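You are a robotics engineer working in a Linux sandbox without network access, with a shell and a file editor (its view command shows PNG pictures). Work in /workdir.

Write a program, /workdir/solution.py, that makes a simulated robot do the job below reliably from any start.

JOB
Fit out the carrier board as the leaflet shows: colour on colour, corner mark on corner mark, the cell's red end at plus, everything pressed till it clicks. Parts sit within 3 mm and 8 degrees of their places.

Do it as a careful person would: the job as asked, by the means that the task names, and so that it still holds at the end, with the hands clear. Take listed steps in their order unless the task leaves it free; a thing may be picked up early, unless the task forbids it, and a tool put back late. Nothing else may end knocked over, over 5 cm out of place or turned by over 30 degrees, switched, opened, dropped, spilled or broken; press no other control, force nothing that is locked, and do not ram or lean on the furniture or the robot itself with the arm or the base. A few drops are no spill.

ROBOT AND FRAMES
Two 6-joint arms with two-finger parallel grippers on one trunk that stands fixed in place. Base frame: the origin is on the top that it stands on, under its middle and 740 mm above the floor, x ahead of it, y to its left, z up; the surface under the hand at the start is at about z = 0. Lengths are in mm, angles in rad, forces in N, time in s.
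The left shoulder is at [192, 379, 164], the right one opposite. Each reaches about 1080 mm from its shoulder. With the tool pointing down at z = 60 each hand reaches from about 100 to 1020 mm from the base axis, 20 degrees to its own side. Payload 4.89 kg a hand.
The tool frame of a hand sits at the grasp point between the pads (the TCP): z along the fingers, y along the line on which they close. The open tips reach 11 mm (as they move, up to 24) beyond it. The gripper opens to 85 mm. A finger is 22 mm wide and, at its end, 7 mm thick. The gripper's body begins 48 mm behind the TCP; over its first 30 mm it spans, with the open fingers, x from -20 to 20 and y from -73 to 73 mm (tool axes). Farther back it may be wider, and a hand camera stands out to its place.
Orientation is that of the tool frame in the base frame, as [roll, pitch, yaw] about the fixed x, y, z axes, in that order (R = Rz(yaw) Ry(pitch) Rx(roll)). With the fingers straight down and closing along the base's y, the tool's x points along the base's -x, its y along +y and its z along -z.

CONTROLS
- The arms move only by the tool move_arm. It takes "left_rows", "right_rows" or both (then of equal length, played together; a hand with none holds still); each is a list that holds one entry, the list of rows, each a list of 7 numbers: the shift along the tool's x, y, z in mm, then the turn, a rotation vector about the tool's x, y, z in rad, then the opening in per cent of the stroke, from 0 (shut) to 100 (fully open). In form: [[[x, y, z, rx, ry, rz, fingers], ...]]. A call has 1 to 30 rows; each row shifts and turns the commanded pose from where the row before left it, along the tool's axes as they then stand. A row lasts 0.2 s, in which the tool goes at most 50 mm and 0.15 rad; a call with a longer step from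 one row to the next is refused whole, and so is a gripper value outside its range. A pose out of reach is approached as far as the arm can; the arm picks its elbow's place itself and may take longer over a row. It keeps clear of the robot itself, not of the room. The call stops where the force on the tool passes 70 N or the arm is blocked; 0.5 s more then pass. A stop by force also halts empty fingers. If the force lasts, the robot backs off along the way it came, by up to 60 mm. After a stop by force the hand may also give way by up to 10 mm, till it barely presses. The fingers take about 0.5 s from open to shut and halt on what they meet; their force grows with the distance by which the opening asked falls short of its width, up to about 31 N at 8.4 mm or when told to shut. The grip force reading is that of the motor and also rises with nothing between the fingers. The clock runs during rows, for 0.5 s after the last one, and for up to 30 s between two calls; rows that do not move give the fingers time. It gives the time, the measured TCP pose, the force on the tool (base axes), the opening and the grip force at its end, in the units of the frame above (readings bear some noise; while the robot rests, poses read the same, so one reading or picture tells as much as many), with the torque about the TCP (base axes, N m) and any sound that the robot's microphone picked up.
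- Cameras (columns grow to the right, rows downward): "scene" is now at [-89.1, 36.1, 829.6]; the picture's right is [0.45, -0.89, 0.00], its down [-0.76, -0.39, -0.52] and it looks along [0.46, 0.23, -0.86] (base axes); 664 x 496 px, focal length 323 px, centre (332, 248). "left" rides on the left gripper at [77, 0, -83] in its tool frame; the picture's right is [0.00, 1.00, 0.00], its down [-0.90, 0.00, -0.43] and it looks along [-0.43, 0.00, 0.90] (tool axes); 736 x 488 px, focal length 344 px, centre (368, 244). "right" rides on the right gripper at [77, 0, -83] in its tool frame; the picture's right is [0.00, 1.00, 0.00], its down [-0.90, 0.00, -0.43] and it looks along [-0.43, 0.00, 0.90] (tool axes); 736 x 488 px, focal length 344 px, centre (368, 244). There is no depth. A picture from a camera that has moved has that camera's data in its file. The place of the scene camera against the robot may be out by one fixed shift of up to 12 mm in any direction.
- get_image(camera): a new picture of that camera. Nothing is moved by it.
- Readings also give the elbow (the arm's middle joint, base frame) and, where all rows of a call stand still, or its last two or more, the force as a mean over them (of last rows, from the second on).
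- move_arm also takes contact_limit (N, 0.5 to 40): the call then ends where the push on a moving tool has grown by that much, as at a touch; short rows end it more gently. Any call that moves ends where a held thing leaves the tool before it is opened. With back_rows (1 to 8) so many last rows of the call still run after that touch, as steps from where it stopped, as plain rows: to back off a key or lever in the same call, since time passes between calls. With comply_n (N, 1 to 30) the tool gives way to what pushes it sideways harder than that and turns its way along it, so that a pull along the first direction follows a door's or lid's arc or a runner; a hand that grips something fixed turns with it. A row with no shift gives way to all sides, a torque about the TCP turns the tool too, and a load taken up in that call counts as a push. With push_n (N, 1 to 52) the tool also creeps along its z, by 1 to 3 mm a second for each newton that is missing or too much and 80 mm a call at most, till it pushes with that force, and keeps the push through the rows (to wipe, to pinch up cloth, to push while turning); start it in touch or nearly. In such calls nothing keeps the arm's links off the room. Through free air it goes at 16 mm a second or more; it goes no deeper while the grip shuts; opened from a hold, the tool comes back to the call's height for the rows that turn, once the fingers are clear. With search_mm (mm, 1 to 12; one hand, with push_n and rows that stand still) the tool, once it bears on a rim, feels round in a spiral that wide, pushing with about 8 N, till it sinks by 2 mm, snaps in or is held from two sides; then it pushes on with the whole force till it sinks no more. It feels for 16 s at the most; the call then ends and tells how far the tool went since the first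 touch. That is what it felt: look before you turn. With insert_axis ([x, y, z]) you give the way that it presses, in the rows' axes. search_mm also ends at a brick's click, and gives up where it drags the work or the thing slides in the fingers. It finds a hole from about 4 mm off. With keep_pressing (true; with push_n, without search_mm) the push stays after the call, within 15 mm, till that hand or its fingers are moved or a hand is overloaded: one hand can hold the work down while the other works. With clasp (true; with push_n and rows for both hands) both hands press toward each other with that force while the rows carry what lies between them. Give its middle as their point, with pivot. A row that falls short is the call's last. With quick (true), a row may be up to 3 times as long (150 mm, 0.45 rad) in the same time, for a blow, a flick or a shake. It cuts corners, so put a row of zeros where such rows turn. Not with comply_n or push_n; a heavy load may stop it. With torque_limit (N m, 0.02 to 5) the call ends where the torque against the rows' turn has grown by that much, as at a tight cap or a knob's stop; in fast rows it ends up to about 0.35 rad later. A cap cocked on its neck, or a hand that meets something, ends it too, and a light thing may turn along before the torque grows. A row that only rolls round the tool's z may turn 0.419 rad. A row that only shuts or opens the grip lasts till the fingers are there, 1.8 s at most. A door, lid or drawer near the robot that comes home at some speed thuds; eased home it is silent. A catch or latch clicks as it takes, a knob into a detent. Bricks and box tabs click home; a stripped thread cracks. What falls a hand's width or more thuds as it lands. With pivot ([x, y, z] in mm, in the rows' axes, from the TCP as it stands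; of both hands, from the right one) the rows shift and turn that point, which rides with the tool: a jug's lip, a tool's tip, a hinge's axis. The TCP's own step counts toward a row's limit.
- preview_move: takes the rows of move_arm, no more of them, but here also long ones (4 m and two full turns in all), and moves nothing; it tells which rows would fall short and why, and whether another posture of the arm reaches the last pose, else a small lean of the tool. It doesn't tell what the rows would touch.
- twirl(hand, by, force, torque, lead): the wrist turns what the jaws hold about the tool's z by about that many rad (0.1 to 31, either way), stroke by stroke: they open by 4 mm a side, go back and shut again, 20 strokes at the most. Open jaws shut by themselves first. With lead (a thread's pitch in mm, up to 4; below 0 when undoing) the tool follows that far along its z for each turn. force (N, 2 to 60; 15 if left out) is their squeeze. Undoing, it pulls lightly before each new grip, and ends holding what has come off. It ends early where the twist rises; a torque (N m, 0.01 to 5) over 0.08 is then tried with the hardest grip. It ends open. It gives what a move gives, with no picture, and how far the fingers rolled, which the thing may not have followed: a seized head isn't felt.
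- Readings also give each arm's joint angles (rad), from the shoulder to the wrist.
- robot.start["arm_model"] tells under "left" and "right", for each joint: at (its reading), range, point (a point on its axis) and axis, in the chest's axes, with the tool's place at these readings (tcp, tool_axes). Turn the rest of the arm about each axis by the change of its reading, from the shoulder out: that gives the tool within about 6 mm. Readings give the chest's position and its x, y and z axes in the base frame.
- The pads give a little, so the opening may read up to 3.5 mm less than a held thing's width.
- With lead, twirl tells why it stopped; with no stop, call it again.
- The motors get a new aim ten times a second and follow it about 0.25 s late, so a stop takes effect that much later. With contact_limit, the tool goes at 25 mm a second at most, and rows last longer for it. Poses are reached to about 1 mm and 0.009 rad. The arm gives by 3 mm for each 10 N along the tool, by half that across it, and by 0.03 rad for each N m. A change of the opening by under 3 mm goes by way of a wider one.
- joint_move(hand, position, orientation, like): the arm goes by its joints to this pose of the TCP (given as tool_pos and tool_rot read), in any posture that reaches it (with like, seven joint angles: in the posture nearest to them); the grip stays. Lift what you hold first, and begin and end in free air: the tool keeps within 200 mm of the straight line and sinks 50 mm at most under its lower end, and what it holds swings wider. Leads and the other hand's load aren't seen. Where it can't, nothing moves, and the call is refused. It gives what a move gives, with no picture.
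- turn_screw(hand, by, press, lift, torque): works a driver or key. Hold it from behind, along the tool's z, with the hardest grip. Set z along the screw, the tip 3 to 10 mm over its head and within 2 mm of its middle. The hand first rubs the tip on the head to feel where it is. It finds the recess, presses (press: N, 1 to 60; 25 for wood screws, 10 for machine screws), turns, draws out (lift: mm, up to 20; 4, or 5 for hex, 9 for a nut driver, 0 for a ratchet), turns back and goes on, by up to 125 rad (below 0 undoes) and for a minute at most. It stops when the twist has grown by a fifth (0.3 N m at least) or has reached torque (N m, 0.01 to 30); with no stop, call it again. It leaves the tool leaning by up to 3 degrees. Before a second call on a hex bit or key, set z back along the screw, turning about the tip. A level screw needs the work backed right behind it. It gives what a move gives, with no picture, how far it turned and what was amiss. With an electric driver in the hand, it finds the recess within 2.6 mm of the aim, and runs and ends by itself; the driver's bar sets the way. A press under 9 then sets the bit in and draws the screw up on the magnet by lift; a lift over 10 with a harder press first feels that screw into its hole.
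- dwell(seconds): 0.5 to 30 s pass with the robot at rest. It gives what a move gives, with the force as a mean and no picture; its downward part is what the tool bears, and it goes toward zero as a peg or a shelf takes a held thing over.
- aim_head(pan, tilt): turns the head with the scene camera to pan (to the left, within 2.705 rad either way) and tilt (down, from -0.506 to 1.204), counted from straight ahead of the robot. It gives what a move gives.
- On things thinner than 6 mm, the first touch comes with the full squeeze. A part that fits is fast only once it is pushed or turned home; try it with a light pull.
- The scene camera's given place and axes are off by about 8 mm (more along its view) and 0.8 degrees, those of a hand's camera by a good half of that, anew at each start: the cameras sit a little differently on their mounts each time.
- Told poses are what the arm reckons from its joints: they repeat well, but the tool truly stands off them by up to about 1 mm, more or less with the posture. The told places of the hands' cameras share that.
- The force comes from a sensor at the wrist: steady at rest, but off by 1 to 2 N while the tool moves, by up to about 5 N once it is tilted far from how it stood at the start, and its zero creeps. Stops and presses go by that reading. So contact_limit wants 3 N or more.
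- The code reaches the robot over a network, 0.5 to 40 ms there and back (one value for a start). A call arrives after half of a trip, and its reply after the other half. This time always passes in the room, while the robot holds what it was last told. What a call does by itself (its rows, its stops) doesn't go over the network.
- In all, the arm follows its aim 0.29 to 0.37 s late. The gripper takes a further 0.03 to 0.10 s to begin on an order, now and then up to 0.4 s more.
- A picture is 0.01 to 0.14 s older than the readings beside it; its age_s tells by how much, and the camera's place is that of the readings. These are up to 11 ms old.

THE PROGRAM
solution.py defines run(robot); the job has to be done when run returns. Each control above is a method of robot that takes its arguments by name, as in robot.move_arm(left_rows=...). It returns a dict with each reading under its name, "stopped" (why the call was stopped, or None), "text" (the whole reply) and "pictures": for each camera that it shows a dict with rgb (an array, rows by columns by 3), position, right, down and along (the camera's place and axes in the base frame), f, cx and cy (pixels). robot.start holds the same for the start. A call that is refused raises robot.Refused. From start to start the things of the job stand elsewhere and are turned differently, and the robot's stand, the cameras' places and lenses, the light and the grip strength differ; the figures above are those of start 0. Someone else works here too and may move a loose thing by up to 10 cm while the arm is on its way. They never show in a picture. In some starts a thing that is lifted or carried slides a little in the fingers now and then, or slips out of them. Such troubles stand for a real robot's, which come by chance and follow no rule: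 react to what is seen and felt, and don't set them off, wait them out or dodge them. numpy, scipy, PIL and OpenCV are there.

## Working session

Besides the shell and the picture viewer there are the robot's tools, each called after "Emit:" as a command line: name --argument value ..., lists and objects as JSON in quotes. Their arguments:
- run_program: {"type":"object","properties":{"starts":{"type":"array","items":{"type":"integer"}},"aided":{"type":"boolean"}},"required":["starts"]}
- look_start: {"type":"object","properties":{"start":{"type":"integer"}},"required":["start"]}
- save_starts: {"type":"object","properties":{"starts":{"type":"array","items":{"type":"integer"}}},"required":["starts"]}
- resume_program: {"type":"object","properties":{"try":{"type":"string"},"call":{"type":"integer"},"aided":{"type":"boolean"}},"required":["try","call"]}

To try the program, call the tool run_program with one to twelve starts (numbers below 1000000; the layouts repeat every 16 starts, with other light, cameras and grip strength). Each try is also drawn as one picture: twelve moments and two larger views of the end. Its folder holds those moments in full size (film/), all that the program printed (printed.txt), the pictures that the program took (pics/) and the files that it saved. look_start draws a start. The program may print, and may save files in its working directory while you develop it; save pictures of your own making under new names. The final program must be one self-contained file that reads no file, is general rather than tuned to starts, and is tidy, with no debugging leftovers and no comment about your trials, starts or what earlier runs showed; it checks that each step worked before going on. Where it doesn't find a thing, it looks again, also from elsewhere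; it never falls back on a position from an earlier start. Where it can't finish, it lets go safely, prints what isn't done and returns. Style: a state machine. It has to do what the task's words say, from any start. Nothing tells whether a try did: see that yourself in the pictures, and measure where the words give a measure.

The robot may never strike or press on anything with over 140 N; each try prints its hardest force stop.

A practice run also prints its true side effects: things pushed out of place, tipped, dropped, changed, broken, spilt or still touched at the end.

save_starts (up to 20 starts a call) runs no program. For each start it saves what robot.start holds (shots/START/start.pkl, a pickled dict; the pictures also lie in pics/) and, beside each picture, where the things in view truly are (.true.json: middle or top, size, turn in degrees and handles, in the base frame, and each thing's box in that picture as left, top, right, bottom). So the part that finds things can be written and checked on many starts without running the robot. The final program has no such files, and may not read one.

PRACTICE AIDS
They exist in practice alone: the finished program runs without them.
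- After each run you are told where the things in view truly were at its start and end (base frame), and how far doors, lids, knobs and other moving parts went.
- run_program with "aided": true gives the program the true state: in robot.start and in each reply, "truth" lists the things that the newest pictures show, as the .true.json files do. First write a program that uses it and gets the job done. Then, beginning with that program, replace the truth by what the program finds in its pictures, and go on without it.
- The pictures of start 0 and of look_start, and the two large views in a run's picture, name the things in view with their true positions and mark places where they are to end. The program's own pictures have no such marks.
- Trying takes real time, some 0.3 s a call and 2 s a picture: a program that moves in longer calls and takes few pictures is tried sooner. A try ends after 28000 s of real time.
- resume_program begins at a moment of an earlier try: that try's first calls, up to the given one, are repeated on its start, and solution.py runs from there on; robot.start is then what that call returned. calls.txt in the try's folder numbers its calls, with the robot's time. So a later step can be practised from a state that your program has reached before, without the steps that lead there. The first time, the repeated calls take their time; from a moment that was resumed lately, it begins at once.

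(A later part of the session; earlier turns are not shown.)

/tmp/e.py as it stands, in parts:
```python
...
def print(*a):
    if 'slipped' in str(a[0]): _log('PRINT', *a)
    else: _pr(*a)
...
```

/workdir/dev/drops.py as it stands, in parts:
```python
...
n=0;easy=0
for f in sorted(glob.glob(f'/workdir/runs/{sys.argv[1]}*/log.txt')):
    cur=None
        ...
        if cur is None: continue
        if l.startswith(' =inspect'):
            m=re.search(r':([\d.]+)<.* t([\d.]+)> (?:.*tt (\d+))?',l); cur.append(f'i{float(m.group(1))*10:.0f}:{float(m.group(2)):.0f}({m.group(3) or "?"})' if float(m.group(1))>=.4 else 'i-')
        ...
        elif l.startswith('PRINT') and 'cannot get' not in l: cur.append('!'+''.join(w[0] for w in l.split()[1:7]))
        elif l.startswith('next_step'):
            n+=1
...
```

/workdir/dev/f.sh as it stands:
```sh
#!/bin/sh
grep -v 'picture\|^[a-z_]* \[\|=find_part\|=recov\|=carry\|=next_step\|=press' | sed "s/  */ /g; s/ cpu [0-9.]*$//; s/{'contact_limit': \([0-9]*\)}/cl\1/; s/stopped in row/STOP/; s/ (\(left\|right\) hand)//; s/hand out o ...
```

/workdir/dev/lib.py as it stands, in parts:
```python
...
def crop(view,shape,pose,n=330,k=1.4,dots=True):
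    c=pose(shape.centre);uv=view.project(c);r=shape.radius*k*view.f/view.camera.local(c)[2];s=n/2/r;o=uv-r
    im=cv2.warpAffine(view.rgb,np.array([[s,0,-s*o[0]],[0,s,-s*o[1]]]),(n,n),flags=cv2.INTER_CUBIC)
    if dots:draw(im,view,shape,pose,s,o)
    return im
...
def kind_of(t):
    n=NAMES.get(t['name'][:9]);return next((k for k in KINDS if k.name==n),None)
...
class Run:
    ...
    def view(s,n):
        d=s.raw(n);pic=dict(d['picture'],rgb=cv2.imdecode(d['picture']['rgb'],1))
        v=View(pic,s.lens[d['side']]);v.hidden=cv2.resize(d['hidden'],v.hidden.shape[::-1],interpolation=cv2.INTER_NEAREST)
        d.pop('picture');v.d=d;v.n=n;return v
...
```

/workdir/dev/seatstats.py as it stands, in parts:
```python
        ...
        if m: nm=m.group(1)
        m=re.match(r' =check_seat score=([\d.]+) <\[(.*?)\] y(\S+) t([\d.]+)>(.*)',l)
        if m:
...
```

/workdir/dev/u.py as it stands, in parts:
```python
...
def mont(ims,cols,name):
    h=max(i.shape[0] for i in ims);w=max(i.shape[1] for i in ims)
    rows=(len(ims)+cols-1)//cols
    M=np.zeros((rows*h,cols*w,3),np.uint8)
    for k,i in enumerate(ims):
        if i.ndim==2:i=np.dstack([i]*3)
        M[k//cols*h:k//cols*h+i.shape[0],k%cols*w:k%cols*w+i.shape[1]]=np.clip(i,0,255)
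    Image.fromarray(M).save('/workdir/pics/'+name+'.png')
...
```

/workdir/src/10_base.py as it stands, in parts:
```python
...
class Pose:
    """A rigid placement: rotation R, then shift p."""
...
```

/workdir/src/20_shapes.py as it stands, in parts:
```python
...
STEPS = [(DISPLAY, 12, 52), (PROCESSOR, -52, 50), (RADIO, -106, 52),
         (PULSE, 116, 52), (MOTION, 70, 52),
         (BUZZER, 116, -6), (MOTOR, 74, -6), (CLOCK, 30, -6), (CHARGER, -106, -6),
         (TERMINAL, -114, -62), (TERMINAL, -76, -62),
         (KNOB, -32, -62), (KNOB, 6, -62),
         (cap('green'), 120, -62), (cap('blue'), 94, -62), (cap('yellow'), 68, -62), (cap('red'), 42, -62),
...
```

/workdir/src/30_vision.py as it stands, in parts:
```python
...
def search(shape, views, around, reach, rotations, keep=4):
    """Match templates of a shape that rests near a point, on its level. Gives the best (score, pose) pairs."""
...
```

```bash
cd /workdir/dev && cat > dropview.py <<'EOF'
from lib import *
import re
# args: run:step:k ... shows the k-th inspect pair of that step, cropped round the found pose
ims=[]
for a in sys.argv[2:]:
    nm,step,k=a.split(':'); r=Run(sys.argv[1]+'_start'+nm)
    L=open(r.dir+'/log.txt').read().split('\n'); res=[]; s=-1; last=None
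    for l in L:
        if l.startswith('next_step'): s+=1
        if ' picture ' in l: last=int(l.split()[0])
        if l.startswith(' =inspect') and s==int(step): res.append((last,l))
    n,l=res[int(k)]; v=r.view(n); kind=STEPS[int(step)][0]
    p=np.array(re.search(r'<\[(.*?)\]',l).group(1).split(),float)
    ts=[t for t in v.d['truth'] if kind_of(t) is kind]
    print(a,n,re.sub(' +',' ',l)[10:70],[(t['centre'],t['tilt']) for t in ts])
    im=crop(v,kind.shape,Pose(np.eye(3),p),300,50/kind.shape.radius,False); cv2.putText(im,a,(4,16),0,.5,(255,255,0),1); ims.append(im)
mont(ims,5,'a')
EOF
python dropview.py 024 48:16:1 55:16:3 57:15:2 52:17:2 49:9:6 49:10:0 49:10:-1 50:13:3 55:4:2 52:7:2
```

```text
48:16:1 883 red cap:0.06<[447.2 291.9 26.1] y-33.9 t80.6> ERR [-58.3 34. [([502.0, 254.0, 24.0], 180)]
55:16:3 1021 red cap:0.71<[208.4 -65. 0.2] y-0.9 t0.0> ERR [-0.6 0. 0.2]  [([209.0, -65.0, 5.0], 180)]
57:15:2 950 yellow cap:0.66<[281.7 -21.5 0.4] y-2.1 t0.0> ERR [-0.3 0.5  [([282.0, -22.0, 5.0], 180)]
52:17:2 855 cell:0.76<[ 397. -135.4 -0.4] y-178.3 t0.0> truth? near ['kn []
49:9:6 496 terminal block:0.54<[175.7 -32.2 6.4] y-73.8 t89.8> ERR [ 0. [([348.0, -312.0, 14.0], 0), ([185.0, -29.0, 7.0], 90)]
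49:10:0 545 terminal block:0.74<[ 347.5 -312. 3.4] y15.9 t0.0> ERR [-0.5 [([348.0, -312.0, 14.0], 0), ([318.0, 54.0, 29.0], 0)]
49:10:-1 794 terminal block:0.58<[312.8 -39.4 25.1] y140.2 t89.9> ERR [-0 [([307.0, -46.0, 25.0], 90), ([318.0, 54.0, 29.0], 0)]
50:13:3 684 green cap:0.68<[ 302.9 -190.5 26.4] y0.2 t98.5> truth? near  []
55:4:2 410 motion sensor:0.60<[327.1 199.9 14.8] y116.3 t151.0> ERR [-0 [([329.0, 197.0, 9.0], 151)]
52:7:2 350 clock:0.54<[474.7 194.5 13.1] y167.3 t173.1> ERR [-0.6 0.7 2 [([475.0, 193.0, 6.0], 173)]
```

View /workdir/pics/a.png

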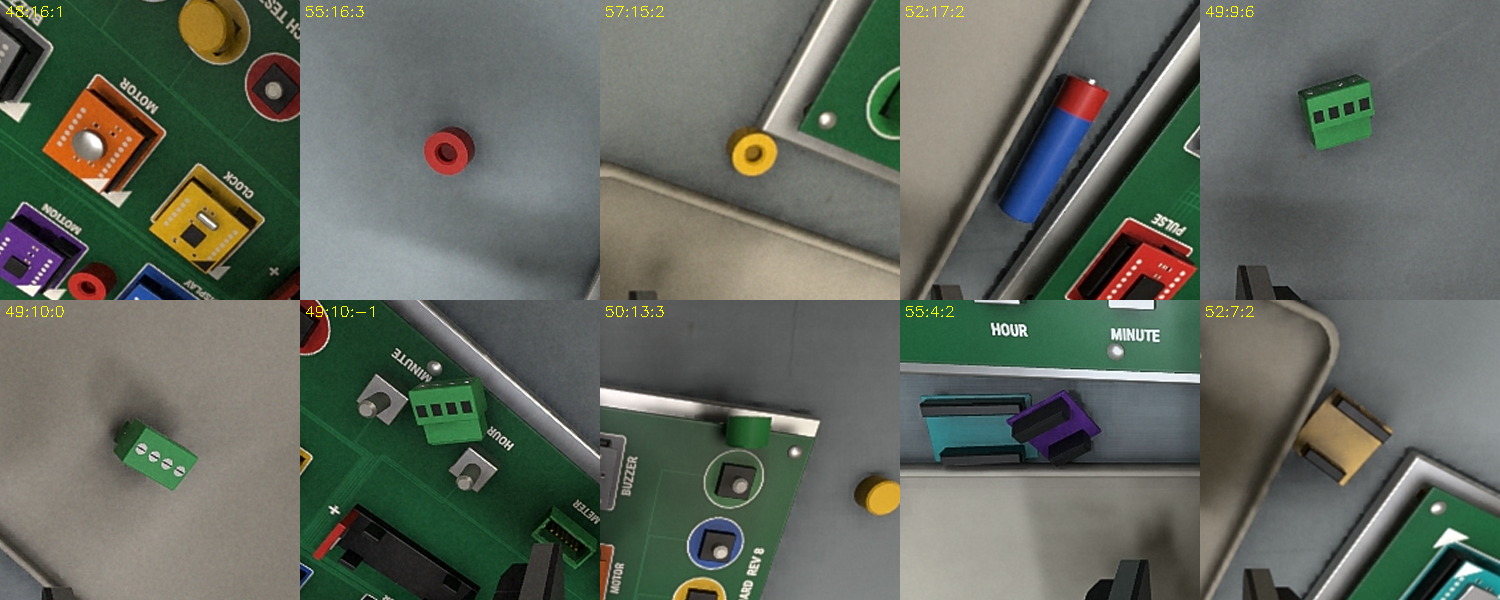

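```bash
cd /workdir && st(){ awk -v k=$2 '/^next_step/{s++} s==k+1' runs/024_start$1/log.txt; }; st 49 10 | grep '=choose\|cl5\|contact_limit.: 5\|=inspect' | dev/f.sh 120 | sed 's/ y-\?[0-9.]* t/ t/' | awk 'NR>3' | awk '/=inspect/{if($3~/:0.[0-3]/){printf "%s ", $0~/ERR/?substr($0,index($0,":")+1,26):"?"; next}} {print}' | cut -c1-900 | head -12; echo; st 50 13 | grep -B7 -A3 'PRINT The green cap slipped' | tail -11 | dev/f.sh 130; st 50 13 | grep '=inspect' | sed 's/  */ /g; s/.*cap://; s/ y.*//' | tr '\n' ' ' | cut -c1-900
```

```text
 =inspect terminal block:0.41<[320.5 4.6 26.7] t71.2> ERR [ 3.3 -39.9 -1.8] yaw 39.7 tt 0
 =choose_grasp right direct cost 5.9 w13.0 open 21.0 lean 12 [13. 0. -4.] <[-76. -62. 0.6] t0.0>
0.38<[325.2 20.7 40.7] t15 0.26<[301.8 -96.8 13.9] t1 0.28<[346.5 -88.4 30.8] t1 0.27<[ 302.4 -134.2 14.8]  0.25<[ 370.4 -107.1 34.9]  0.39<[316.5 13. 35. ] t167 0.30<[387. -25.1 35.1] t11 0.25<[301.5 -94.8 14.5] t9 0.39<[427.4 55.2 65.2] t15 0.24<[301.7 -97.6 14.2] t9 0.25<[ 301.8 -164.9 24.4]  0.19<[582.1 -1.9 26.2] t17 0.21<[588.7 42.6 23.1] t15 0.29<[ 578.2 -149.4 15.7]  0.26<[347.1 -84.2 43.3] t1 0.25<[ 591.8 -190.2 17.3]   =inspect terminal block:0.56<[312.6 -39.3 24.7] t89.2> ERR [-0.8 -1. -0.6] yaw 179.6 tt 90
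 =choose_grasp right ROUND cost 10.5 w21.0 open 25.4 lean 90 [0. 0. 1.] <[229.9 -30.8 2.5] t30.0>
 734 r n9 [303.6 -49.5 54.4] F [0. 0.6 2.1] w25.2/25.4 g0 cl5 STOP 9: touch
 =inspect terminal block:0.43<[313.1 -38.4 28.4] t101.9> ERR [-0.2 -0. -1. ] yaw -0.1 tt 90
 =choose_grasp right ROUND cost 14.3 w21.0 open 25.4 lean 90 [0. 0. 1.] <[229.9 -30.8 2.5] t30.0>
 746 r n9 [301.1 -53.8 54.8] F [-0.5 0.8 0.9] w25.2/25.4 g0 cl5 STOP 9: touch
 =inspect terminal block:0.56<[312.8 -39.4 25.2] t90.2> ERR [-0.6 -1.1 -0.3] yaw -0.8 tt 90
 =choose_grasp left ROUND cost 17.6 w21.0 open 25.4 lean -90 [0. 0. 1.] <[233.5 -29.7 3.3] t45.0>
 761 l n9 [304.2 -50.2 54.9] F [-0.5 1. 1.3] w24.9/25.4 g0 cl5 STOP 9: touch
 =inspect terminal block:0.61<[312.9 -39.3 25.1] t89.6> ERR [-0.5 -1.1 -0.3] yaw -0.2 tt 90

 =pick score=0.58 <[ 302.7 -192.1 26.4] y88.7 t98.5> ERR [ 0.6 -1.1 2.1] yaw 0.0 tt 81
 695 l n4 [ 301.8 -217.4 71. ] F [ 0.9 -1.3 -3.1] w12.7/9.0 g15 
 697 l n28 [ 247.2 -157.9 108.6] F [-3. 3.2 0.7] w8.0/9.0 g0 STOP 24: the held thing left the tool
 698 l n3 [ 247.3 -157.7 107.3] F [-2.9 2.2 1.3] w8.0/9.0 g0 
PRINT The green cap slipped out of the fingers.
 699 l n3 [ 247.3 -157.7 107.2] F [-2.8 2.4 1.1] w20.0/20.0 g0 
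 700 l n6 [ 243.9 -157. 152.8] F [-2.6 2.6 1. ] w20.0/20.0 g0 
 =slipped
0.84<[ 250.5 -398.9 3.6] 0.06<[ 284.8 -271.9 14.5] 0.78<[ 281.5 -283.4 4.2] 0.85'] cpu 2.4 0.85'] cpu 1.3 0.29'] cpu 1.3 0.21'] cpu 1.4 0.30'] cpu 1.4 0.22'] cpu 1.5 0.22'] cpu 1.4 0.21'] cpu 1.5 0.22'] cpu 1.4 0.22'] cpu 1.5 0.63<[ 144.6 -531.5 7.3] 0.60<[ 148.1 -526.4 7.1] 0.54<[ 140.9 -533.6 6.3] 0.58<[ 147.6 -526.3 6.7] 0.59<[ 147.9 -526.4 6.9] 0.60<[ 147.3 -526.2 6.7] 
```

```bash
cd /workdir; ls; cat build.sh; wc -l src/*; cat src/10_base.py src/20_shapes.py
```

```text
__pycache__
build.sh
dev
pics
runs
shots
solution.py
src
start0
#!/bin/sh
# usage: build.sh [final | hookfile]
cd /workdir
cat src/[0-9]*.py > solution.py
if [ "$1" != final ]; then
  if [ -n "$1" ]; then sed "/^#HOOK/r $1" dev/debug_tail.py >> solution.py; else cat dev/debug_tail.py >> solution.py; fi
fi
python -m py_compile solution.py && wc -l solution.py
   109 src/10_base.py
   310 src/20_shapes.py
   293 src/30_vision.py
   339 src/40_arms.py
   403 src/50_table.py
   501 src/60_job.py
  1955 total
"""Fit out the carrier board as its leaflet shows.

The file has five layers: shapes of the things, vision (finding those shapes in pictures), the arms
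(kinematics, clearance, paths), grasp planning, and the state machine that does the job.
Lengths are in mm, angles in rad, forces in N.
"""
import functools
import itertools
from dataclasses import dataclass, field

import cv2
import numpy as np
from numpy.lib.stride_tricks import sliding_window_view
from scipy.optimize import least_squares
from scipy.spatial.transform import Rotation

PI = np.pi
X, Y, Z = np.eye(3)


# ---------------------------------------------------------------------------------------------
# Geometry
# ---------------------------------------------------------------------------------------------

def norm(v):
    return np.linalg.norm(v, axis=-1)


def unit(v):
    return v / np.maximum(norm(v), 1e-9)[..., None]


def dot(a, b):
    return (a * b).sum(-1)


def wrap(angle):
    return (angle + PI) % (2 * PI) - PI


def turn(rotvec):
    return Rotation.from_rotvec(rotvec).as_matrix()


def rotvec(matrix):
    return Rotation.from_matrix(matrix).as_rotvec()


def swing(a, b):
    """The smallest rotation that takes unit vector a to unit vector b."""
    axis = np.cross(a, b)
    angle = np.arctan2(norm(axis), a @ b)
    if norm(axis) < 1e-6:
        axis = np.cross(a, Y if abs(a[1]) < 0.9 else X)
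    return turn(unit(axis) * angle)


def sphere_points(count):
    """Unit vectors spread evenly over the sphere."""
    index = np.arange(count)
    z = 1 - (2 * index + 1) / count
    angle = index * PI * (3 - 5 ** 0.5)
    return np.column_stack([np.sqrt(1 - z * z) * np.cos(angle), np.sqrt(1 - z * z) * np.sin(angle), z])


def grid(xs, ys, z=0.0):
    """Points on a level grid, as rows (y) by columns (x) by 3."""
    return np.stack(np.broadcast_arrays(np.asarray(xs)[None, :], np.asarray(ys)[:, None], float(z)), -1)


class Pose:
    """A rigid placement: rotation R, then shift p."""

    def __init__(self, R=np.eye(3), p=(0, 0, 0)):
        self.R = np.asarray(R, float)
        self.p = np.asarray(p, float)

    @staticmethod
    def flat(x, y, z, yaw=0.0):
        return Pose(turn(Z * yaw), (x, y, z))

    def __call__(self, points):
        return np.asarray(points, float) @ self.R.T + self.p

    def __matmul__(self, other):
        return Pose(self.R @ other.R, self(other.p))

    def local(self, points):
        return (np.asarray(points, float) - self.p) @ self.R

    def shifted(self, shift):
        return Pose(self.R, self.p + shift)

    def turned(self, rotation, about):
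        return Pose(rotation @ self.R, about + rotation @ (self.p - about))

    @property
    def inverse(self):
        return Pose(self.R.T, -self.p @ self.R)

    @property
    def yaw(self):
        return np.arctan2(self.R[1, 0], self.R[0, 0])

    @property
    def tilt(self):
        return np.arccos(np.clip(self.R[2, 2], -1, 1))


# ---------------------------------------------------------------------------------------------
# Shapes of the things
# ---------------------------------------------------------------------------------------------

# Each paint: its usual colour in a picture, and the least and greatest brightness relative to that.
PAINTS = {
    'teal': ((25, 125, 118), 0.3, 1.9),
    'blue': ((35, 72, 155), 0.25, 1.9),
    'purple': ((92, 45, 140), 0.25, 1.9),
    'red': ((175, 38, 38), 0.25, 1.7),
    'yellow': ((205, 165, 30), 0.25, 1.5),
    'orange': ((210, 102, 42), 0.25, 1.5),
    'green': ((62, 150, 75), 0.2, 1.8),
    'resist': ((35, 105, 58), 0.3, 1.9),
    'black': ((28, 28, 28), 0.0, 2.2),
    'grey': ((112, 112, 116), 0.4, 1.7),
    'silver': ((170, 170, 170), 0.35, 1.5),
    'knurl': ((85, 85, 85), 0.25, 1.9),
    'white': ((220, 220, 215), 0.55, 1.2),
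    'pale': ((120, 152, 115), 0.5, 1.4),
    'beige': ((180, 170, 152), 0.5, 1.4),
}
PAINT_NAMES = list(PAINTS)
PAINT_RGB = np.array([paint[0] for paint in PAINTS.values()], np.float32)
BACKGROUND = -1


class Prism:
    """A convex solid between two like rings of corners, anticlockwise as seen from the top one."""

    def __init__(self, bottom, top, paint, smooth=False):
        self.bottom, self.top, self.paint, self.smooth = bottom, top, paint, smooth
        up = unit(top[0] - bottom[0])
        self.normals = np.vstack([unit(np.cross(np.roll(top, -1, 0) - top, up)), up, -up])
        self.offsets = dot(self.normals, np.vstack([top, top[0], bottom[0]]))

    def placed(self, pose):
        return Prism(pose(self.bottom), pose(self.top), self.paint, self.smooth)

    def edges(self):
        """The edges' starts and ends, the normals of their two faces and whether they are sharp."""
        sides, sharp = self.normals[:-2], np.ones(len(self.top), bool)
        up = np.broadcast_to(self.normals[-2], sides.shape)
        groups = [(self.top, np.roll(self.top, -1, 0), sides, up, sharp)]
        if norm(self.top[0] - self.bottom[0]) > 0.2:
            groups += [(self.bottom, np.roll(self.bottom, -1, 0), sides, -up, sharp),
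                       (self.bottom, self.top, sides, np.roll(sides, 1, 0), sharp != self.smooth)]
        return map(np.concatenate, zip(*groups))


def slab(outline, low, high, paint, smooth=False):
    return Prism(*(np.column_stack([outline, np.full(len(outline), z, float)]) for z in (low, high)), paint, smooth)


def box(x, y, width, length, low, high, paint):
    corners = np.array([[-1, -1], [1, -1], [1, 1], [-1, 1]]) * [width / 2, length / 2]
    return slab(corners + [x, y], low, high, paint)


def drum(x, y, diameter, low, high, paint):
    angle = np.arange(20) * PI / 10
    return slab(np.column_stack([np.cos(angle), np.sin(angle)]) * diameter * 0.505 + [x, y], low, high, paint, True)


def corner_mark(x, y, leg, z, paint):
    return slab([[x, y], [x, y - leg], [x + leg, y]], z, z + 0.06, paint)


class Solid:
    """A thing made of prisms."""

    def __init__(self, prisms):
        self.prisms = prisms
        self.paint = np.array([PAINT_NAMES.index(prism.paint) for prism in prisms])
        self.normals = np.vstack([prism.normals for prism in prisms]).astype(np.float32)
        self.offsets = np.concatenate([prism.offsets for prism in prisms]).astype(np.float32)
        self.first_plane = np.cumsum([0] + [len(prism.offsets) for prism in prisms[:-1]])

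    def placed(self, pose):
        return [prism.placed(pose) for prism in self.prisms]

    def distance(self, points):
        """How far points lie outside (a little less than that, off corners); below zero inside."""
        beyond = np.asarray(points, np.float32) @ self.normals.T - self.offsets
        return np.maximum.reduceat(beyond, self.first_plane, axis=-1).min(-1)

    def cast(self, eye, targets):
        """Follow rays from the eye through the targets: distance to the first hit, and its paint."""
        slope = unit(targets - eye).astype(np.float32) @ self.normals.T
        slope[slope == 0] = 1e-12
        reach = (self.offsets - self.normals @ eye.astype(np.float32)) / slope
        enter = np.maximum.reduceat(np.where(slope < 0, reach, -np.inf), self.first_plane, axis=-1)
        leave = np.minimum.reduceat(np.where(slope > 0, reach, np.inf), self.first_plane, axis=-1)
        enter[(enter > leave) | (leave < 0)] = np.inf
        distance = enter.min(-1)
        return distance, np.where(np.isfinite(distance), self.paint[enter.argmin(-1)], BACKGROUND)


class Shape(Solid):
    """A solid that can be looked for: it has sample points along its edges."""
    SIDES = sphere_points(200)
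    SAMPLES = 80

    def __init__(self, prisms, spacing=1.5, axis=None, detail=20, spins=(0,)):
        super().__init__(prisms)
        self.axis = axis            # of a round thing, else None
        self.spins = spins          # turns about that axis, or about z, after which it is as good as before
        self.detail = detail        # its radius in pixels when it is searched for
        columns = []
        for prism in prisms:
            start, end, face1, face2, sharp = prism.edges()
            counts = np.maximum(1, np.round(norm(end - start) / spacing)).astype(int)
            edge = np.repeat(np.arange(len(counts)), counts)
            share = (np.arange(len(edge)) - (np.cumsum(counts) - counts)[edge] + 0.5) / counts[edge]
            columns.append([start[edge] + (end - start)[edge] * share[:, None], unit(end - start)[edge],
                            face1[edge], face2[edge], sharp[edge]])
        self.points, self.tangents, self.face1, self.face2, self.sharp = map(np.concatenate, zip(*columns))
        self.low, self.high = self.points.min(0), self.points.max(0)
        self.centre = (self.low + self.high) / 2
        self.radius = norm(self.points - self.centre).max()
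        self._templates = {}

    def visible_edges(self, eye):
        """Edge samples seen from the eye: their indices, a direction across each, the paints on both sides."""
        sight = self.points - eye
        front1, front2 = dot(self.face1, sight) < 0, dot(self.face2, sight) < 0
        index = np.flatnonzero((front1 != front2) | (front1 & front2 & self.sharp))
        index = index[self.cast(eye, self.points[index])[0] > norm(sight[index]) - 0.4]
        across = unit(np.cross(self.tangents[index], sight[index]))
        ahead, behind = (self.cast(eye, self.points[index] + step * across)[1] for step in (0.45, -0.45))
        return index, across, ahead, behind

    def template(self, side):
        """What is seen from one of SIDES: edge points, their tangents, face points, their paints."""
        if side not in self._templates:
            rng = np.random.default_rng(side)
            eye = self.centre + self.SIDES[side] * self.radius * 10
            index, _, ahead, behind = self.visible_edges(eye)
            index = np.resize(rng.permutation(index[ahead != behind]), self.SAMPLES)
            frame = swing(Z, self.SIDES[side])
            targets = self.centre + rng.uniform(-1, 1, (1500, 2)) @ frame[:, :2].T * self.radius
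            distance, paint = self.cast(eye, targets)
            hit = np.flatnonzero(paint != BACKGROUND)
            weight = np.bincount(paint[hit])[paint[hit]] ** -0.5
            hit = rng.choice(hit, self.SAMPLES, p=weight / weight.sum())
            faces = eye + unit(targets[hit] - eye) * distance[hit, None]
            self._templates[side] = self.points[index], self.tangents[index], faces, paint[hit]
        return self._templates[side]


@dataclass(eq=False)
class Kind:
    """A sort of part. Its shape stands upright on z = 0, turned as it sits on the board."""
    name: str
    shape: Shape
    seat: float         # height of its foot above the board when it is home
    rest: float         # the same when it has been set into its socket but not pressed
    entry: float        # the same when it just clears its socket
    hold: float         # the level at which the fingers bear on it
    depths: tuple       # how far the fingertips may reach past that level, the best first
    push: float         # a force that is enough to click it home
    deck: float         # the level at which the fingertips press on it
    spread: float = 0   # their opening then; a module rocks in its socket, so it is pressed along both headers


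PCB_LOW, PCB_TOP = 9.0, 10.1
ALL_ROUND = np.arange(24) * PI / 12
BOARD_TOP = 18.0


def module(name, paint, width, length, *fittings):
    inset, leg, mark = (0.9, 6.3, 'black') if paint in ('yellow', 'white') else (0.2, 7.5, 'white')
    prisms = [box(0, 0, width, length, PCB_LOW, PCB_TOP, paint),
              box(3 - width / 2, 0, 4, length - 5, 0, PCB_LOW, 'black'),
              box(width / 2 - 3, 0, 4, length - 10, 0, PCB_LOW, 'black'),
              corner_mark(inset - width / 2, length / 2 - inset, leg, PCB_TOP, mark), *fittings]
    spread = np.clip(np.ptp(fittings[0].top[:, 0]) + 2.5, 13, 21)
    return Kind(name, Shape(prisms), 0.4, 5.4, 8.4, 9.3, (5, 3.2, 1.8), 28, PCB_TOP, spread)


def chip(y, width, length, top, paint):
    return box(0, y, width, length, PCB_TOP, top, paint)


def cap(paint):
    shape = Shape([drum(0, 0, 14, 0, 10, paint), drum(0, 0, 6, -0.05, 0, 'black')], axis=Z, spins=ALL_ROUND)
    return Kind(paint + ' cap', shape, 4.4, 5.2, 9.5, 7, (4.5, 2.5, 0.5), 15, 10)


def knob():
    prisms = [drum(0, 0, 16, 15, 16, 'silver'), drum(0, 0, 17.6, 0, 15, 'knurl'), drum(0, 0, 6, -0.05, 0, 'black')]
    return Kind('knob', Shape(prisms, axis=Z, spins=ALL_ROUND), 6.7, 8.0, 19.0, 10, (6, 3, 0), 12, 16)


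def terminal_block():
    faces = [Pose(turn(Z * yaw) @ turn(X * PI / 2)) for yaw in (0, PI)]
    prisms = [box(0, 0, 20.7, 12.7, 8, 20, 'green'), box(0, 0, 19, 8, 0, 8, 'green')]
    for x in (-7.5, -2.5, 2.5, 7.5):
        prisms += [drum(x, 0, 3.6, 20, 20.1, 'silver'), *map(box(x, 13, 3.2, 4, 6.35, 6.4, 'black').placed, faces)]
    return Kind('terminal block', Shape(prisms, spins=(0, PI)), 0.6, 2.0, 8.4, 14, (4, 1.5, -1), 16, 20)


def cell():
    standing = [drum(0, 0, 14, -24.6, 13.7, 'blue'), drum(0, 0, 14, 13.7, 23.5, 'red'),
                drum(0, 0, 5, 23.5, 24.8, 'silver')]
    prisms = Solid(standing).placed(Pose(turn(Y * PI / 2), Z * 7))
    return Kind('cell', Shape(prisms, axis=X, spins=(0, 0.3, -0.3)), 4.3, 9.0, 16.0, 7, (4, 2.5), 25, 14)


DISPLAY = module('display', 'blue', 42, 46, drum(0, -2, 35.5, PCB_TOP, 12.6, 'black'))
PROCESSOR = module('processor', 'black', 30, 52, chip(6, 18, 22, 13, 'silver'), chip(-22, 8, 6, 13, 'silver'))
RADIO = module('radio', 'teal', 24, 36, chip(4.2, 12, 15, 13, 'silver'))
PULSE = module('pulse sensor', 'red', 22, 30, chip(0, 9, 12, 12, 'black'))
MOTION = module('motion sensor', 'purple', 22, 24, chip(3, 7, 7, 11.3, 'black'))
BUZZER = module('buzzer', 'grey', 22, 22, drum(0, 0, 12, PCB_TOP, 19, 'black'))
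MOTOR = module('motor', 'orange', 22, 28, drum(0, 0, 9.7, PCB_TOP, 13.3, 'silver'))
CLOCK = module('clock', 'yellow', 26, 26, chip(3, 7, 7, 11.3, 'black'), chip(-6, 7.5, 2.6, 13, 'silver'))
CHARGER = module('charger', 'white', 24, 32, chip(3, 7, 7, 11.3, 'black'), chip(-12, 8, 6, 13, 'silver'))
TERMINAL = terminal_block()
KNOB = knob()
CELL = cell()

# The leaflet's steps in their order: each part with its place on the board.
STEPS = [(DISPLAY, 12, 52), (PROCESSOR, -52, 50), (RADIO, -106, 52),
         (PULSE, 116, 52), (MOTION, 70, 52),
         (BUZZER, 116, -6), (MOTOR, 74, -6), (CLOCK, 30, -6), (CHARGER, -106, -6),
         (TERMINAL, -114, -62), (TERMINAL, -76, -62),
         (KNOB, -32, -62), (KNOB, 6, -62),
         (cap('green'), 120, -62), (cap('blue'), 94, -62), (cap('yellow'), 68, -62), (cap('red'), 42, -62),
         (CELL, -38, -6)]


def socket(kind, x, y):
    """What the bare board has at a part's place."""
    paint = kind.shape.prisms[0].paint
    width, length, _ = kind.shape.high - kind.shape.low
    if kind is TERMINAL:
        return [box(x, y, 23.5, 12.5, 0, 8, 'green'), box(x, y, 19.5, 8.5, 8, 8.05, 'black')]
    if kind is KNOB:
        return [box(x, y, 12.5, 12.5, 0, 6.3, 'silver'), drum(x, y, 5, 6.3, 18.5, 'silver')]
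    if kind is CELL:
        clips = [box(x + dx, y + dy, 7, 2.4, 4, 14.3, 'black') for dx in (-18.5, 18.5) for dy in (-8.6, 8.6)]
        return [box(x, y, 58, 20, 0, 4, 'black'), box(x - 28.2, y, 3, 19, 0, 16, 'black'),
                box(x + 28.2, y, 3, 19, 0, 16, 'red'), *clips]
    if kind.shape.axis is not None:
        return [drum(x, y, 22.6, 0, 0.02, 'white'), drum(x, y, 20.2, 0, 0.04, paint),
                box(x, y, 12, 12, 0, 3.5, 'black'), drum(x, y, 5.2, 3.5, 9, 'white')]
    length = np.ptp(kind.shape.prisms[0].top[:, 1])
    return [box(x, y, width + 6.4, length + 6.4, 0, 0.02, 'white'), box(x, y, width + 4, length + 4, 0, 0.04, paint),
            corner_mark(x - width / 2 - 6.2, y + length / 2 + 6.2, 9.2, 0, 'white'),
            box(x + 3 - width / 2, y, 8, length, 0, 7.5, 'black'),
            box(x - 3 + width / 2, y, 8, length - 5, 0, 7.5, 'black')]


def board_shape(fitted):
    """The carrier board, its origin in the middle of its top, with the parts of these steps on it."""
    prisms = [box(0, 0, 278, 174, -1.6, 0, 'resist'), box(0, 0, 290, 186, -BOARD_TOP, -10, 'silver')]
    for kind, x, y in STEPS:
        prisms += socket(kind, x, y)
    for kind, x, y in fitted:
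        prisms += kind.shape.placed(Pose.flat(x, y, kind.seat))
    return Shape(prisms, spacing=4, detail=50)


def tray_shape():
    """A tray: a floor with rounded corners and a thin rim."""
    angle = np.concatenate([(quarter + np.linspace(0, 1, 4)) * PI / 2 for quarter in range(4)])
    outward = np.column_stack([np.cos(angle), np.sin(angle)])
    hubs = np.repeat([[1, 1], [-1, 1], [-1, -1], [1, -1]], 4, axis=0) * [105, 125]
    outer, inner = hubs + 15 * outward, hubs + 12 * outward
    rim = [slab([outer[i - 1], outer[i], inner[i], inner[i - 1]], 0, 12, 'beige') for i in range(len(outer))]
    return Shape([slab(inner, 0, TRAY_FLOOR, 'beige'), *rim], spacing=6, detail=100)


def leaflet_shape():
    """The leaflet's sloping sheet with its pictures."""
    pictures = [(-100, 52, 112, 65, -0.15, 'resist'), (101, 47, 104, 66, 0, 'resist'), (-152, 218, 80, 46, -0.15, 'resist'),
                (-50, 216, 84, 46, -0.12, 'pale'), (45, 208, 76, 40, -0.05, 'pale'), (156, 222, 84, 46, -0.12, 'pale'),
                (20, 134, 366, 58, 0, 'pale')]
    prisms = [box(0, 0, width, height, 0, 0.1, paint).placed(Pose.flat(x, y, 0, yaw))
              for x, y, width, height, yaw, paint in pictures]
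    sheet = Solid([box(0, 148.5, 420, 297, -1, 0, 'white'), *prisms])
    return Shape(sheet.placed(Pose(turn(X * 1.1), (0, -93, 1))), spacing=8, detail=30)


TRAY_FLOOR = 4.0
TRAY = tray_shape()
LEAFLET = leaflet_shape()
EASEL = slab([[-96, 0], [97, 0], [41, 268]], -210, 210, 'white').placed(Pose(np.column_stack([Y, Z, X])))
# The wall behind the leaflet, allowing for a leaflet that stands a little askew either way.
WALLS = [box(0, 500, 4000, 1000, 0, 2000, 'white').placed(Pose.flat(0, 165, 0, yaw)) for yaw in (-0.07, 0.07)]


def finger_reach(opening):
    """How far the fingertips stand beyond the TCP."""
    return np.sqrt(57.15 ** 2 - (opening / 2 - 5) ** 2) - 32.4


@functools.lru_cache(maxsize=None)
def hand_shape(narrow, wide):
    """The room that the fingers take, in the tool's frame, as they move between two openings."""
    tip, prisms = finger_reach(narrow), []
    for inner, outer, breadth, top, end in ((0, 7, 22, 38, 0), (7, 14.5, 16, 45, 3), (0, 19, 39, 75, 40),
                                            (19, 42, 28, 80, 44)):
        inner, outer = narrow / 2 + inner, wide / 2 + outer
        prisms += [box(0, side * (inner + outer) / 2, breadth, outer - inner, tip - top, tip - end, 'black')
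                   for side in (-1, 1)]
    return Shape(prisms, spacing=2.5)
```

```bash
cd /workdir; cat src/30_vision.py
```

```text
# ---------------------------------------------------------------------------------------------
# Vision
# ---------------------------------------------------------------------------------------------

@dataclass
class Lens:
    """What has been learnt about a camera: how it sits on its mount, and its colour balance."""
    mount: Pose = Pose()
    balance: np.ndarray = field(default_factory=lambda: np.ones(3, np.float32))


class View:
    """A picture, with the place of the camera that took it."""

    def __init__(self, picture, lens):
        axes = np.column_stack([picture['right'], picture['down'], picture['along']])
        self.told = Pose(turn(rotvec(axes)), picture['position'])
        self.lens = lens
        self.rgb = np.ascontiguousarray(picture['rgb'], np.uint8)
        self.f = picture['f']
        self.middle = np.array([picture['cx'], picture['cy']]) - 0.5
        self.hidden = np.zeros(self.rgb.shape[:2], np.uint8)

    @property
    def camera(self):
        return self.told @ self.lens.mount

    def project(self, points):
        local = self.camera.local(points)
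        return local[..., :2] / np.maximum(local[..., 2:], 1e-3) * self.f + self.middle

    def ground(self, pixels, z):
        """Where the lines of sight through these pixels meet the level z."""
        camera = self.camera
        rays = (np.asarray(pixels) - self.middle) / self.f @ camera.R[:, :2].T + camera.R[:, 2]
        return camera.p + rays * (z - camera.p[2]) / np.minimum(rays[..., 2:], -1e-3)

    def shows(self, points, margin=4):
        """Which points lie within the picture and not behind the camera's own fingers."""
        size = np.array(self.hidden.shape[::-1])
        pixels = self.project(points)
        inside = ((pixels >= margin) & (pixels < size - 1 - margin)).all(-1)
        column, row = np.clip(pixels + 0.5, 0, size - 1).astype(int).T
        return inside & (self.hidden[row, column].T == 0)

    def hide(self, points):
        """Leave out the part of the picture that a thing with these points covers."""
        cv2.fillConvexPoly(self.hidden, cv2.convexHull(np.round(self.project(points)).astype(np.int32)), 1)

    def sample(self, pixels, blur=0.6):
        """The balanced colours at a 2-D array of pixel places."""
        pixels = np.clip(pixels, 0, np.array(self.hidden.shape[::-1]) - 1)
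        low = np.maximum(pixels.min((0, 1)).astype(int) - 5, 0)
        high = pixels.max((0, 1)).astype(int) + 6
        image = cv2.GaussianBlur(self.rgb[low[1]:high[1], low[0]:high[0]] * self.lens.balance, (0, 0), blur)
        return cv2.remap(image, (pixels - low).astype(np.float32), None, cv2.INTER_LINEAR)


def likeness(colours, paint):
    """How well colours match a paint, from 0 to 1, allowing for light, shade and sheen."""
    rgb, (_, least, most) = PAINT_RGB[paint], PAINTS[PAINT_NAMES[paint]]
    best = 0
    for sheen in (0, 0.25):
        tone = rgb + sheen * (rgb.max() - rgb)
        gain = np.clip(colours @ tone / (tone @ tone), least, most)
        miss = norm(colours - gain[..., None] * tone) / (7 + 0.1 * norm(colours))
        best = np.maximum(best, 1 / (1 + miss ** 4))
    return best


def contrast(change, colours):
    """A change of colour as the strength of an edge, from 0 to 1."""
    level = (change / (4 + 0.035 * norm(colours))) ** 2
    return level / (1 + level)


EDGE_BINS = 8


def evidence(shape, views, plane):
    """Maps over a level grid of points: edges by their heading, then the likeness to each paint."""
    total, count = 0.003, 0.01
    for view in views:
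        pixels, seen = view.project(plane), view.shows(plane, 1)
        if not seen.any():
            continue
        coarser = np.median(norm(np.gradient(pixels, axis=1))[seen])
        patch = view.sample(pixels, np.clip(0.4 * coarser, 0.5, 6))
        gx, gy = (cv2.Sobel(patch, cv2.CV_32F, dx, 1 - dx, scale=0.125 / min(1, coarser)) for dx in (1, 0))
        heading = 0.5 * np.arctan2(2 * dot(gx, gy), dot(gx, gx) - dot(gy, gy))
        strength = contrast(np.sqrt(dot(gx, gx) + dot(gy, gy)), patch)
        maps = [cv2.GaussianBlur(cv2.dilate(strength * np.cos(heading - k * PI / EDGE_BINS) ** 6, None), (0, 0), 0.8)
                for k in range(EDGE_BINS)]
        maps += [likeness(patch, paint) if paint in shape.paint else 0 * strength for paint in range(len(PAINTS))]
        total, count = total + np.array(maps) * seen, count + seen
    return (np.broadcast_to(total / count, (EDGE_BINS + len(PAINTS), *plane.shape[:2])) * 255).astype(np.uint8)


def search(shape, views, around, reach, rotations, keep=4):
    """Match templates of a shape that rests near a point, on its level. Gives the best (score, pose) pairs."""
    eye, middle = views[0].camera.p, around + Z * (shape.centre - shape.low)
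    scale = shape.detail / shape.radius
    shifts, extent = int(np.ceil(reach * scale)), int(shape.detail * 1.6)
    span = np.arange(-shifts - extent, shifts + extent + 1) / scale
    plane = middle + grid(span, span)
    windows = sliding_window_view(evidence(shape, views, plane), (2 * shifts + 1,) * 2, axis=(1, 2))

    def on_plane(points, rotation):
        rays = (points - shape.centre) @ rotation.T + middle - eye
        return (eye - middle + rays * (middle[2] - eye[2]) / rays[:, 2:])[:, :2] * scale

    found = []
    for rotation in rotations:
        edges, tangents, faces, paints = shape.template(int(np.argmax(Shape.SIDES @ ((eye - middle) @ rotation))))
        ahead, spots = np.split(on_plane(np.vstack([edges + tangents, edges, faces]), rotation), [len(edges)])
        along = ahead - spots[:len(edges)]
        bins = np.round(np.arctan2(along[:, 0], -along[:, 1]) * EDGE_BINS / PI).astype(int) % EDGE_BINS
        columns, rows = np.clip(np.round(spots).astype(int) + extent, 0, 2 * extent).T
        total = windows[np.concatenate([bins, EDGE_BINS + paints]), rows, columns].sum(0, dtype=np.uint16)
        row, column = divmod(int(total.argmax()), total.shape[1])
        found.append((total[row, column] / (510 * Shape.SAMPLES), rotation, plane[row + extent, column + extent]))

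    best = []
    for score, rotation, spot in sorted(found, key=lambda item: -item[0]):
        if len(best) == keep:
            break
        if all(angle_between(shape, rotation, pose.R) > 0.6 for _, pose in best):
            level = around[2] - ((shape.points - shape.centre) @ rotation[2]).min()
            centre = eye + (spot - eye) * (level - eye[2]) / (spot[2] - eye[2])
            best.append((score, Pose(rotation, centre - rotation @ shape.centre)))
    return best


def angle_between(shape, a, b):
    """The angle between two rotations of a shape; a round shape's spin does not count."""
    cosine = (np.trace(a.T @ b) - 1) / 2 if shape.axis is None else (a @ shape.axis) @ (b @ shape.axis)
    return np.arccos(np.clip(cosine, -1, 1))


def upright_rotations(shape):
    count = 1 if shape.axis is Z else int(2.4 * shape.detail)
    return turn(np.arange(count)[:, None] * Z * 2 * PI / count)


def all_rotations(shape):
    if shape.axis is not None:
        return np.array([swing(shape.axis, direction) for direction in sphere_points(500)])
    tilts = [swing(up, Z) for up in [*np.eye(3), *-np.eye(3), *sphere_points(90)]]
    return np.array([spin @ tilt for spin in turn(np.arange(30)[:, None] * Z * PI / 15) for tilt in tilts])


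class Outline:
    """The edges of a shape that a view should show, to be matched with those in the picture."""

    def __init__(self, shape, pose, view, use=None):
        self.view = view
        index, across, ahead, behind = shape.visible_edges(pose.local(view.camera.p))
        keep = view.shows(pose(shape.points[index]))
        if use is not None:
            keep &= use(pose(shape.points[index]))
        self.index, self.across, ahead, behind = index[keep], across[keep], ahead[keep], behind[keep]
        self.points, self.tangents = shape.points[self.index], shape.tangents[self.index]
        self.known = (ahead != behind) & (ahead != BACKGROUND) & (behind != BACKGROUND)
        self.change = unit(PAINT_RGB[ahead] - PAINT_RGB[behind])
        self.trust = np.where(ahead == behind, 0.3, 1.0)

    def match(self, pose, reach):
        """For each sample: its place, the pixels gained per mm of shift, the pixels to go, the edge's strength."""
        view, points = self.view, pose(self.points)
        if not len(points):
            return points, points, np.zeros(0), np.zeros(0)
        pixels = view.project(points)
        along = unit(view.project(pose(self.points + 0.1 * self.tangents)) - pixels)
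        normal = along[:, ::-1] * [1, -1]
        normal *= np.sign(dot(normal, view.project(pose(self.points + 0.1 * self.across)) - pixels))[:, None]
        steps = np.arange(-np.ceil(2 * reach) - 3, np.ceil(2 * reach) + 4) / 2
        line = pixels[:, None] + steps[:, None] * normal[:, None]
        lanes = np.split(view.sample(np.vstack([line + side * along[:, None] for side in (-1, 0, 1)])), 3)
        profile = sum(lanes) / 3
        change, steps = (profile[:, 4:] - profile[:, :-4]) / 2, steps[2:-2]
        size = np.where(self.known[:, None], np.maximum(dot(change, self.change[:, None]), 0), norm(change))
        before, here, after, steps = size[:, :-2], size[:, 1:-1], size[:, 2:], steps[1:-1]
        crosswise = here ** 2 / (here ** 2 + norm(lanes[2] - lanes[0])[:, 3:-3] ** 2 / 4 + 1e-6)
        strength = np.minimum(1, 1.6 * contrast(here, profile[:, 3:-3])) * crosswise ** 2
        strength *= (here >= before) & (here > after)
        pick = np.arange(len(points)), (strength * here ** 0.3 / (1 + (steps / reach) ** 2 * 2)).argmax(1)
        bend = np.maximum(2 * here[pick] - before[pick] - after[pick], 1e-6)
        miss = steps[pick[1]] + np.clip(0.25 * (after[pick] - before[pick]) / bend, -0.25, 0.25)
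        camera = view.camera
        local = camera.local(points)
        gain = np.column_stack([normal, -dot(normal, local[:, :2]) / local[:, 2]]) * view.f / local[:, 2:]
        return points, gain @ camera.R.T, miss, strength[pick]

    def equations(self, pose, reach):
        """The matches as weighted equations: places, gains and pixels to go."""
        points, gain, miss, strength = self.match(pose, reach)
        weight = np.sqrt(self.trust * strength) / (1 + (miss / (0.45 * reach)) ** 2)
        return points, gain * weight[:, None], miss * weight

    def support(self, pose):
        """How well the picture bears out the outline all round, from 0 to 1."""
        points, _, miss, strength = self.match(pose, 2)
        if len(points) < 10:
            return 0.0
        right, down = (self.view.project(points) - self.view.project(points.mean(0))).T
        sectors = self.trust * np.maximum(0, np.cos(np.arctan2(down, right) - np.arange(8)[:, None] * PI / 4)) ** 4
        shares = sectors @ (strength / (1 + (miss / 1.2) ** 4)) / (sectors.sum(1) + 0.3)
        return np.exp(np.average(np.log(shares + 0.02), weights=np.minimum(1, sectors.sum(1))))


def slack(shift, rotation, axes=np.eye(3)):
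    """How far a fit may leave its first guess: spreads along and about the given axes, as weights."""
    spread = np.concatenate([np.broadcast_to(shift, 3), np.broadcast_to(rotation, 3)])
    return np.kron(np.eye(2), axes.T) / spread[:, None]


FREE = slack(10, 0.5)
RESTING = slack((10, 10, 1), (0.05, 0.05, 0.5))
UPRIGHT = slack((10, 10, 0.7), (1e-4, 1e-4, 0.5))
SLIDING = slack((30, 30, 1e-3), (1e-5, 1e-5, 0.5))


def refine(shape, guess, views, freedom, reaches=(6, 3, 2), use=None):
    """Move a pose till the shape's edges lie on those in the pictures."""
    pose = guess
    for reach in reaches:
        outlines = [Outline(shape, pose, view, use) for view in views]
        for _ in range(3):
            centre = pose(shape.centre)
            rows = [freedom]
            misses = [freedom @ np.concatenate([guess(shape.centre) - centre, rotvec(guess.R @ pose.R.T)])]
            for outline in outlines:
                points, gain, miss = outline.equations(pose, reach)
                rows.append(np.hstack([gain, np.cross(points - centre, gain)]))
                misses.append(miss)
            step = np.linalg.lstsq(np.vstack(rows), np.concatenate(misses), rcond=None)[0]
            pose = pose.turned(turn(step[3:]), centre).shifted(step[:3])
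    return pose


def paint_match(shape, pose, view):
    """How well a picture shows each of the shape's paints in its place, from 0 to 1."""
    eye = pose.local(view.camera.p)
    span = np.linspace(-1, 1, 44) * shape.radius
    targets = shape.centre + grid(span, span).reshape(-1, 3) @ swing(Z, unit(eye - shape.centre)).T
    paints = shape.cast(eye, targets)[1]
    seen = (paints != BACKGROUND) & view.shows(pose(targets))
    if not seen.any():
        return 0.0
    colours, paints = view.sample(view.project(pose(targets[seen]))[None])[0], paints[seen]
    present, areas = np.unique(paints, return_counts=True)
    main = present[areas.argmax()]
    light = np.median(norm(colours[paints == main]))
    matches = []
    for paint in present:
        match = likeness(colours[paints == paint], paint)
        if paint != main and PAINT_NAMES[paint] in ('white', 'black'):
            ratio = (norm(colours[paints == paint]) + 10) / (light + 10)
            match = np.clip((ratio if PAINT_NAMES[paint] == 'white' else 1 / ratio) * 4 - 4, 0, 1) * (0.5 + match / 2)
        matches.append(match.mean())
    return float(np.exp(np.average(np.log(np.add(matches, 0.1)), weights=areas ** 0.5)) - 0.1)


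def agreement(shape, pose, views):
    """How well pictures bear out a pose, from 0 to 1: edges where they should be, paints as they should be."""
    return float(np.mean([Outline(shape, pose, view).support(pose) * paint_match(shape, pose, view) for view in views]))


def best_fit(shape, views, guesses, freedom, reaches=(6, 3, 2)):
    """Refine each guess. Gives the agreement and the pose of the best."""
    poses = [refine(shape, guess, views, freedom, reaches) for guess in guesses]
    return max(((agreement(shape, pose, views), pose) for pose in poses), key=lambda fit: fit[0])


def sweep(shape, views, spots, reach, keep, facing=-1.0):
    """Search for a large upright thing round many spots. Gives the likeliest poses.

    Its y axis has to point away from the robot by a cosine of at least facing.
    """
    rotations = upright_rotations(shape)
    found = [search(shape, views, spot, reach, rotations[rotations[:, :, 1] @ unit(spot) >= facing], 1)[0]
             for spot in spots]
    nudges = turn(np.linspace(-0.15, 0.15, 13)[:, None] * Z)
    return [search(shape, views, pose(shape.centre) * (1, 1, 0), reach / 2, nudges @ pose.R, 1)[0][1]
            for _, pose in sorted(found, key=lambda hit: -hit[0])[:keep]]


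def neutral_balance(colours):
    """Gains that turn the typical one of these colours into a neutral grey."""
    colours = colours[(colours.max(1) < 250) & (colours.min(1) > 20)].astype(np.float32)
    return np.median(colours.mean(1, keepdims=True) / colours, 0) if len(colours) else np.ones(3, np.float32)
```

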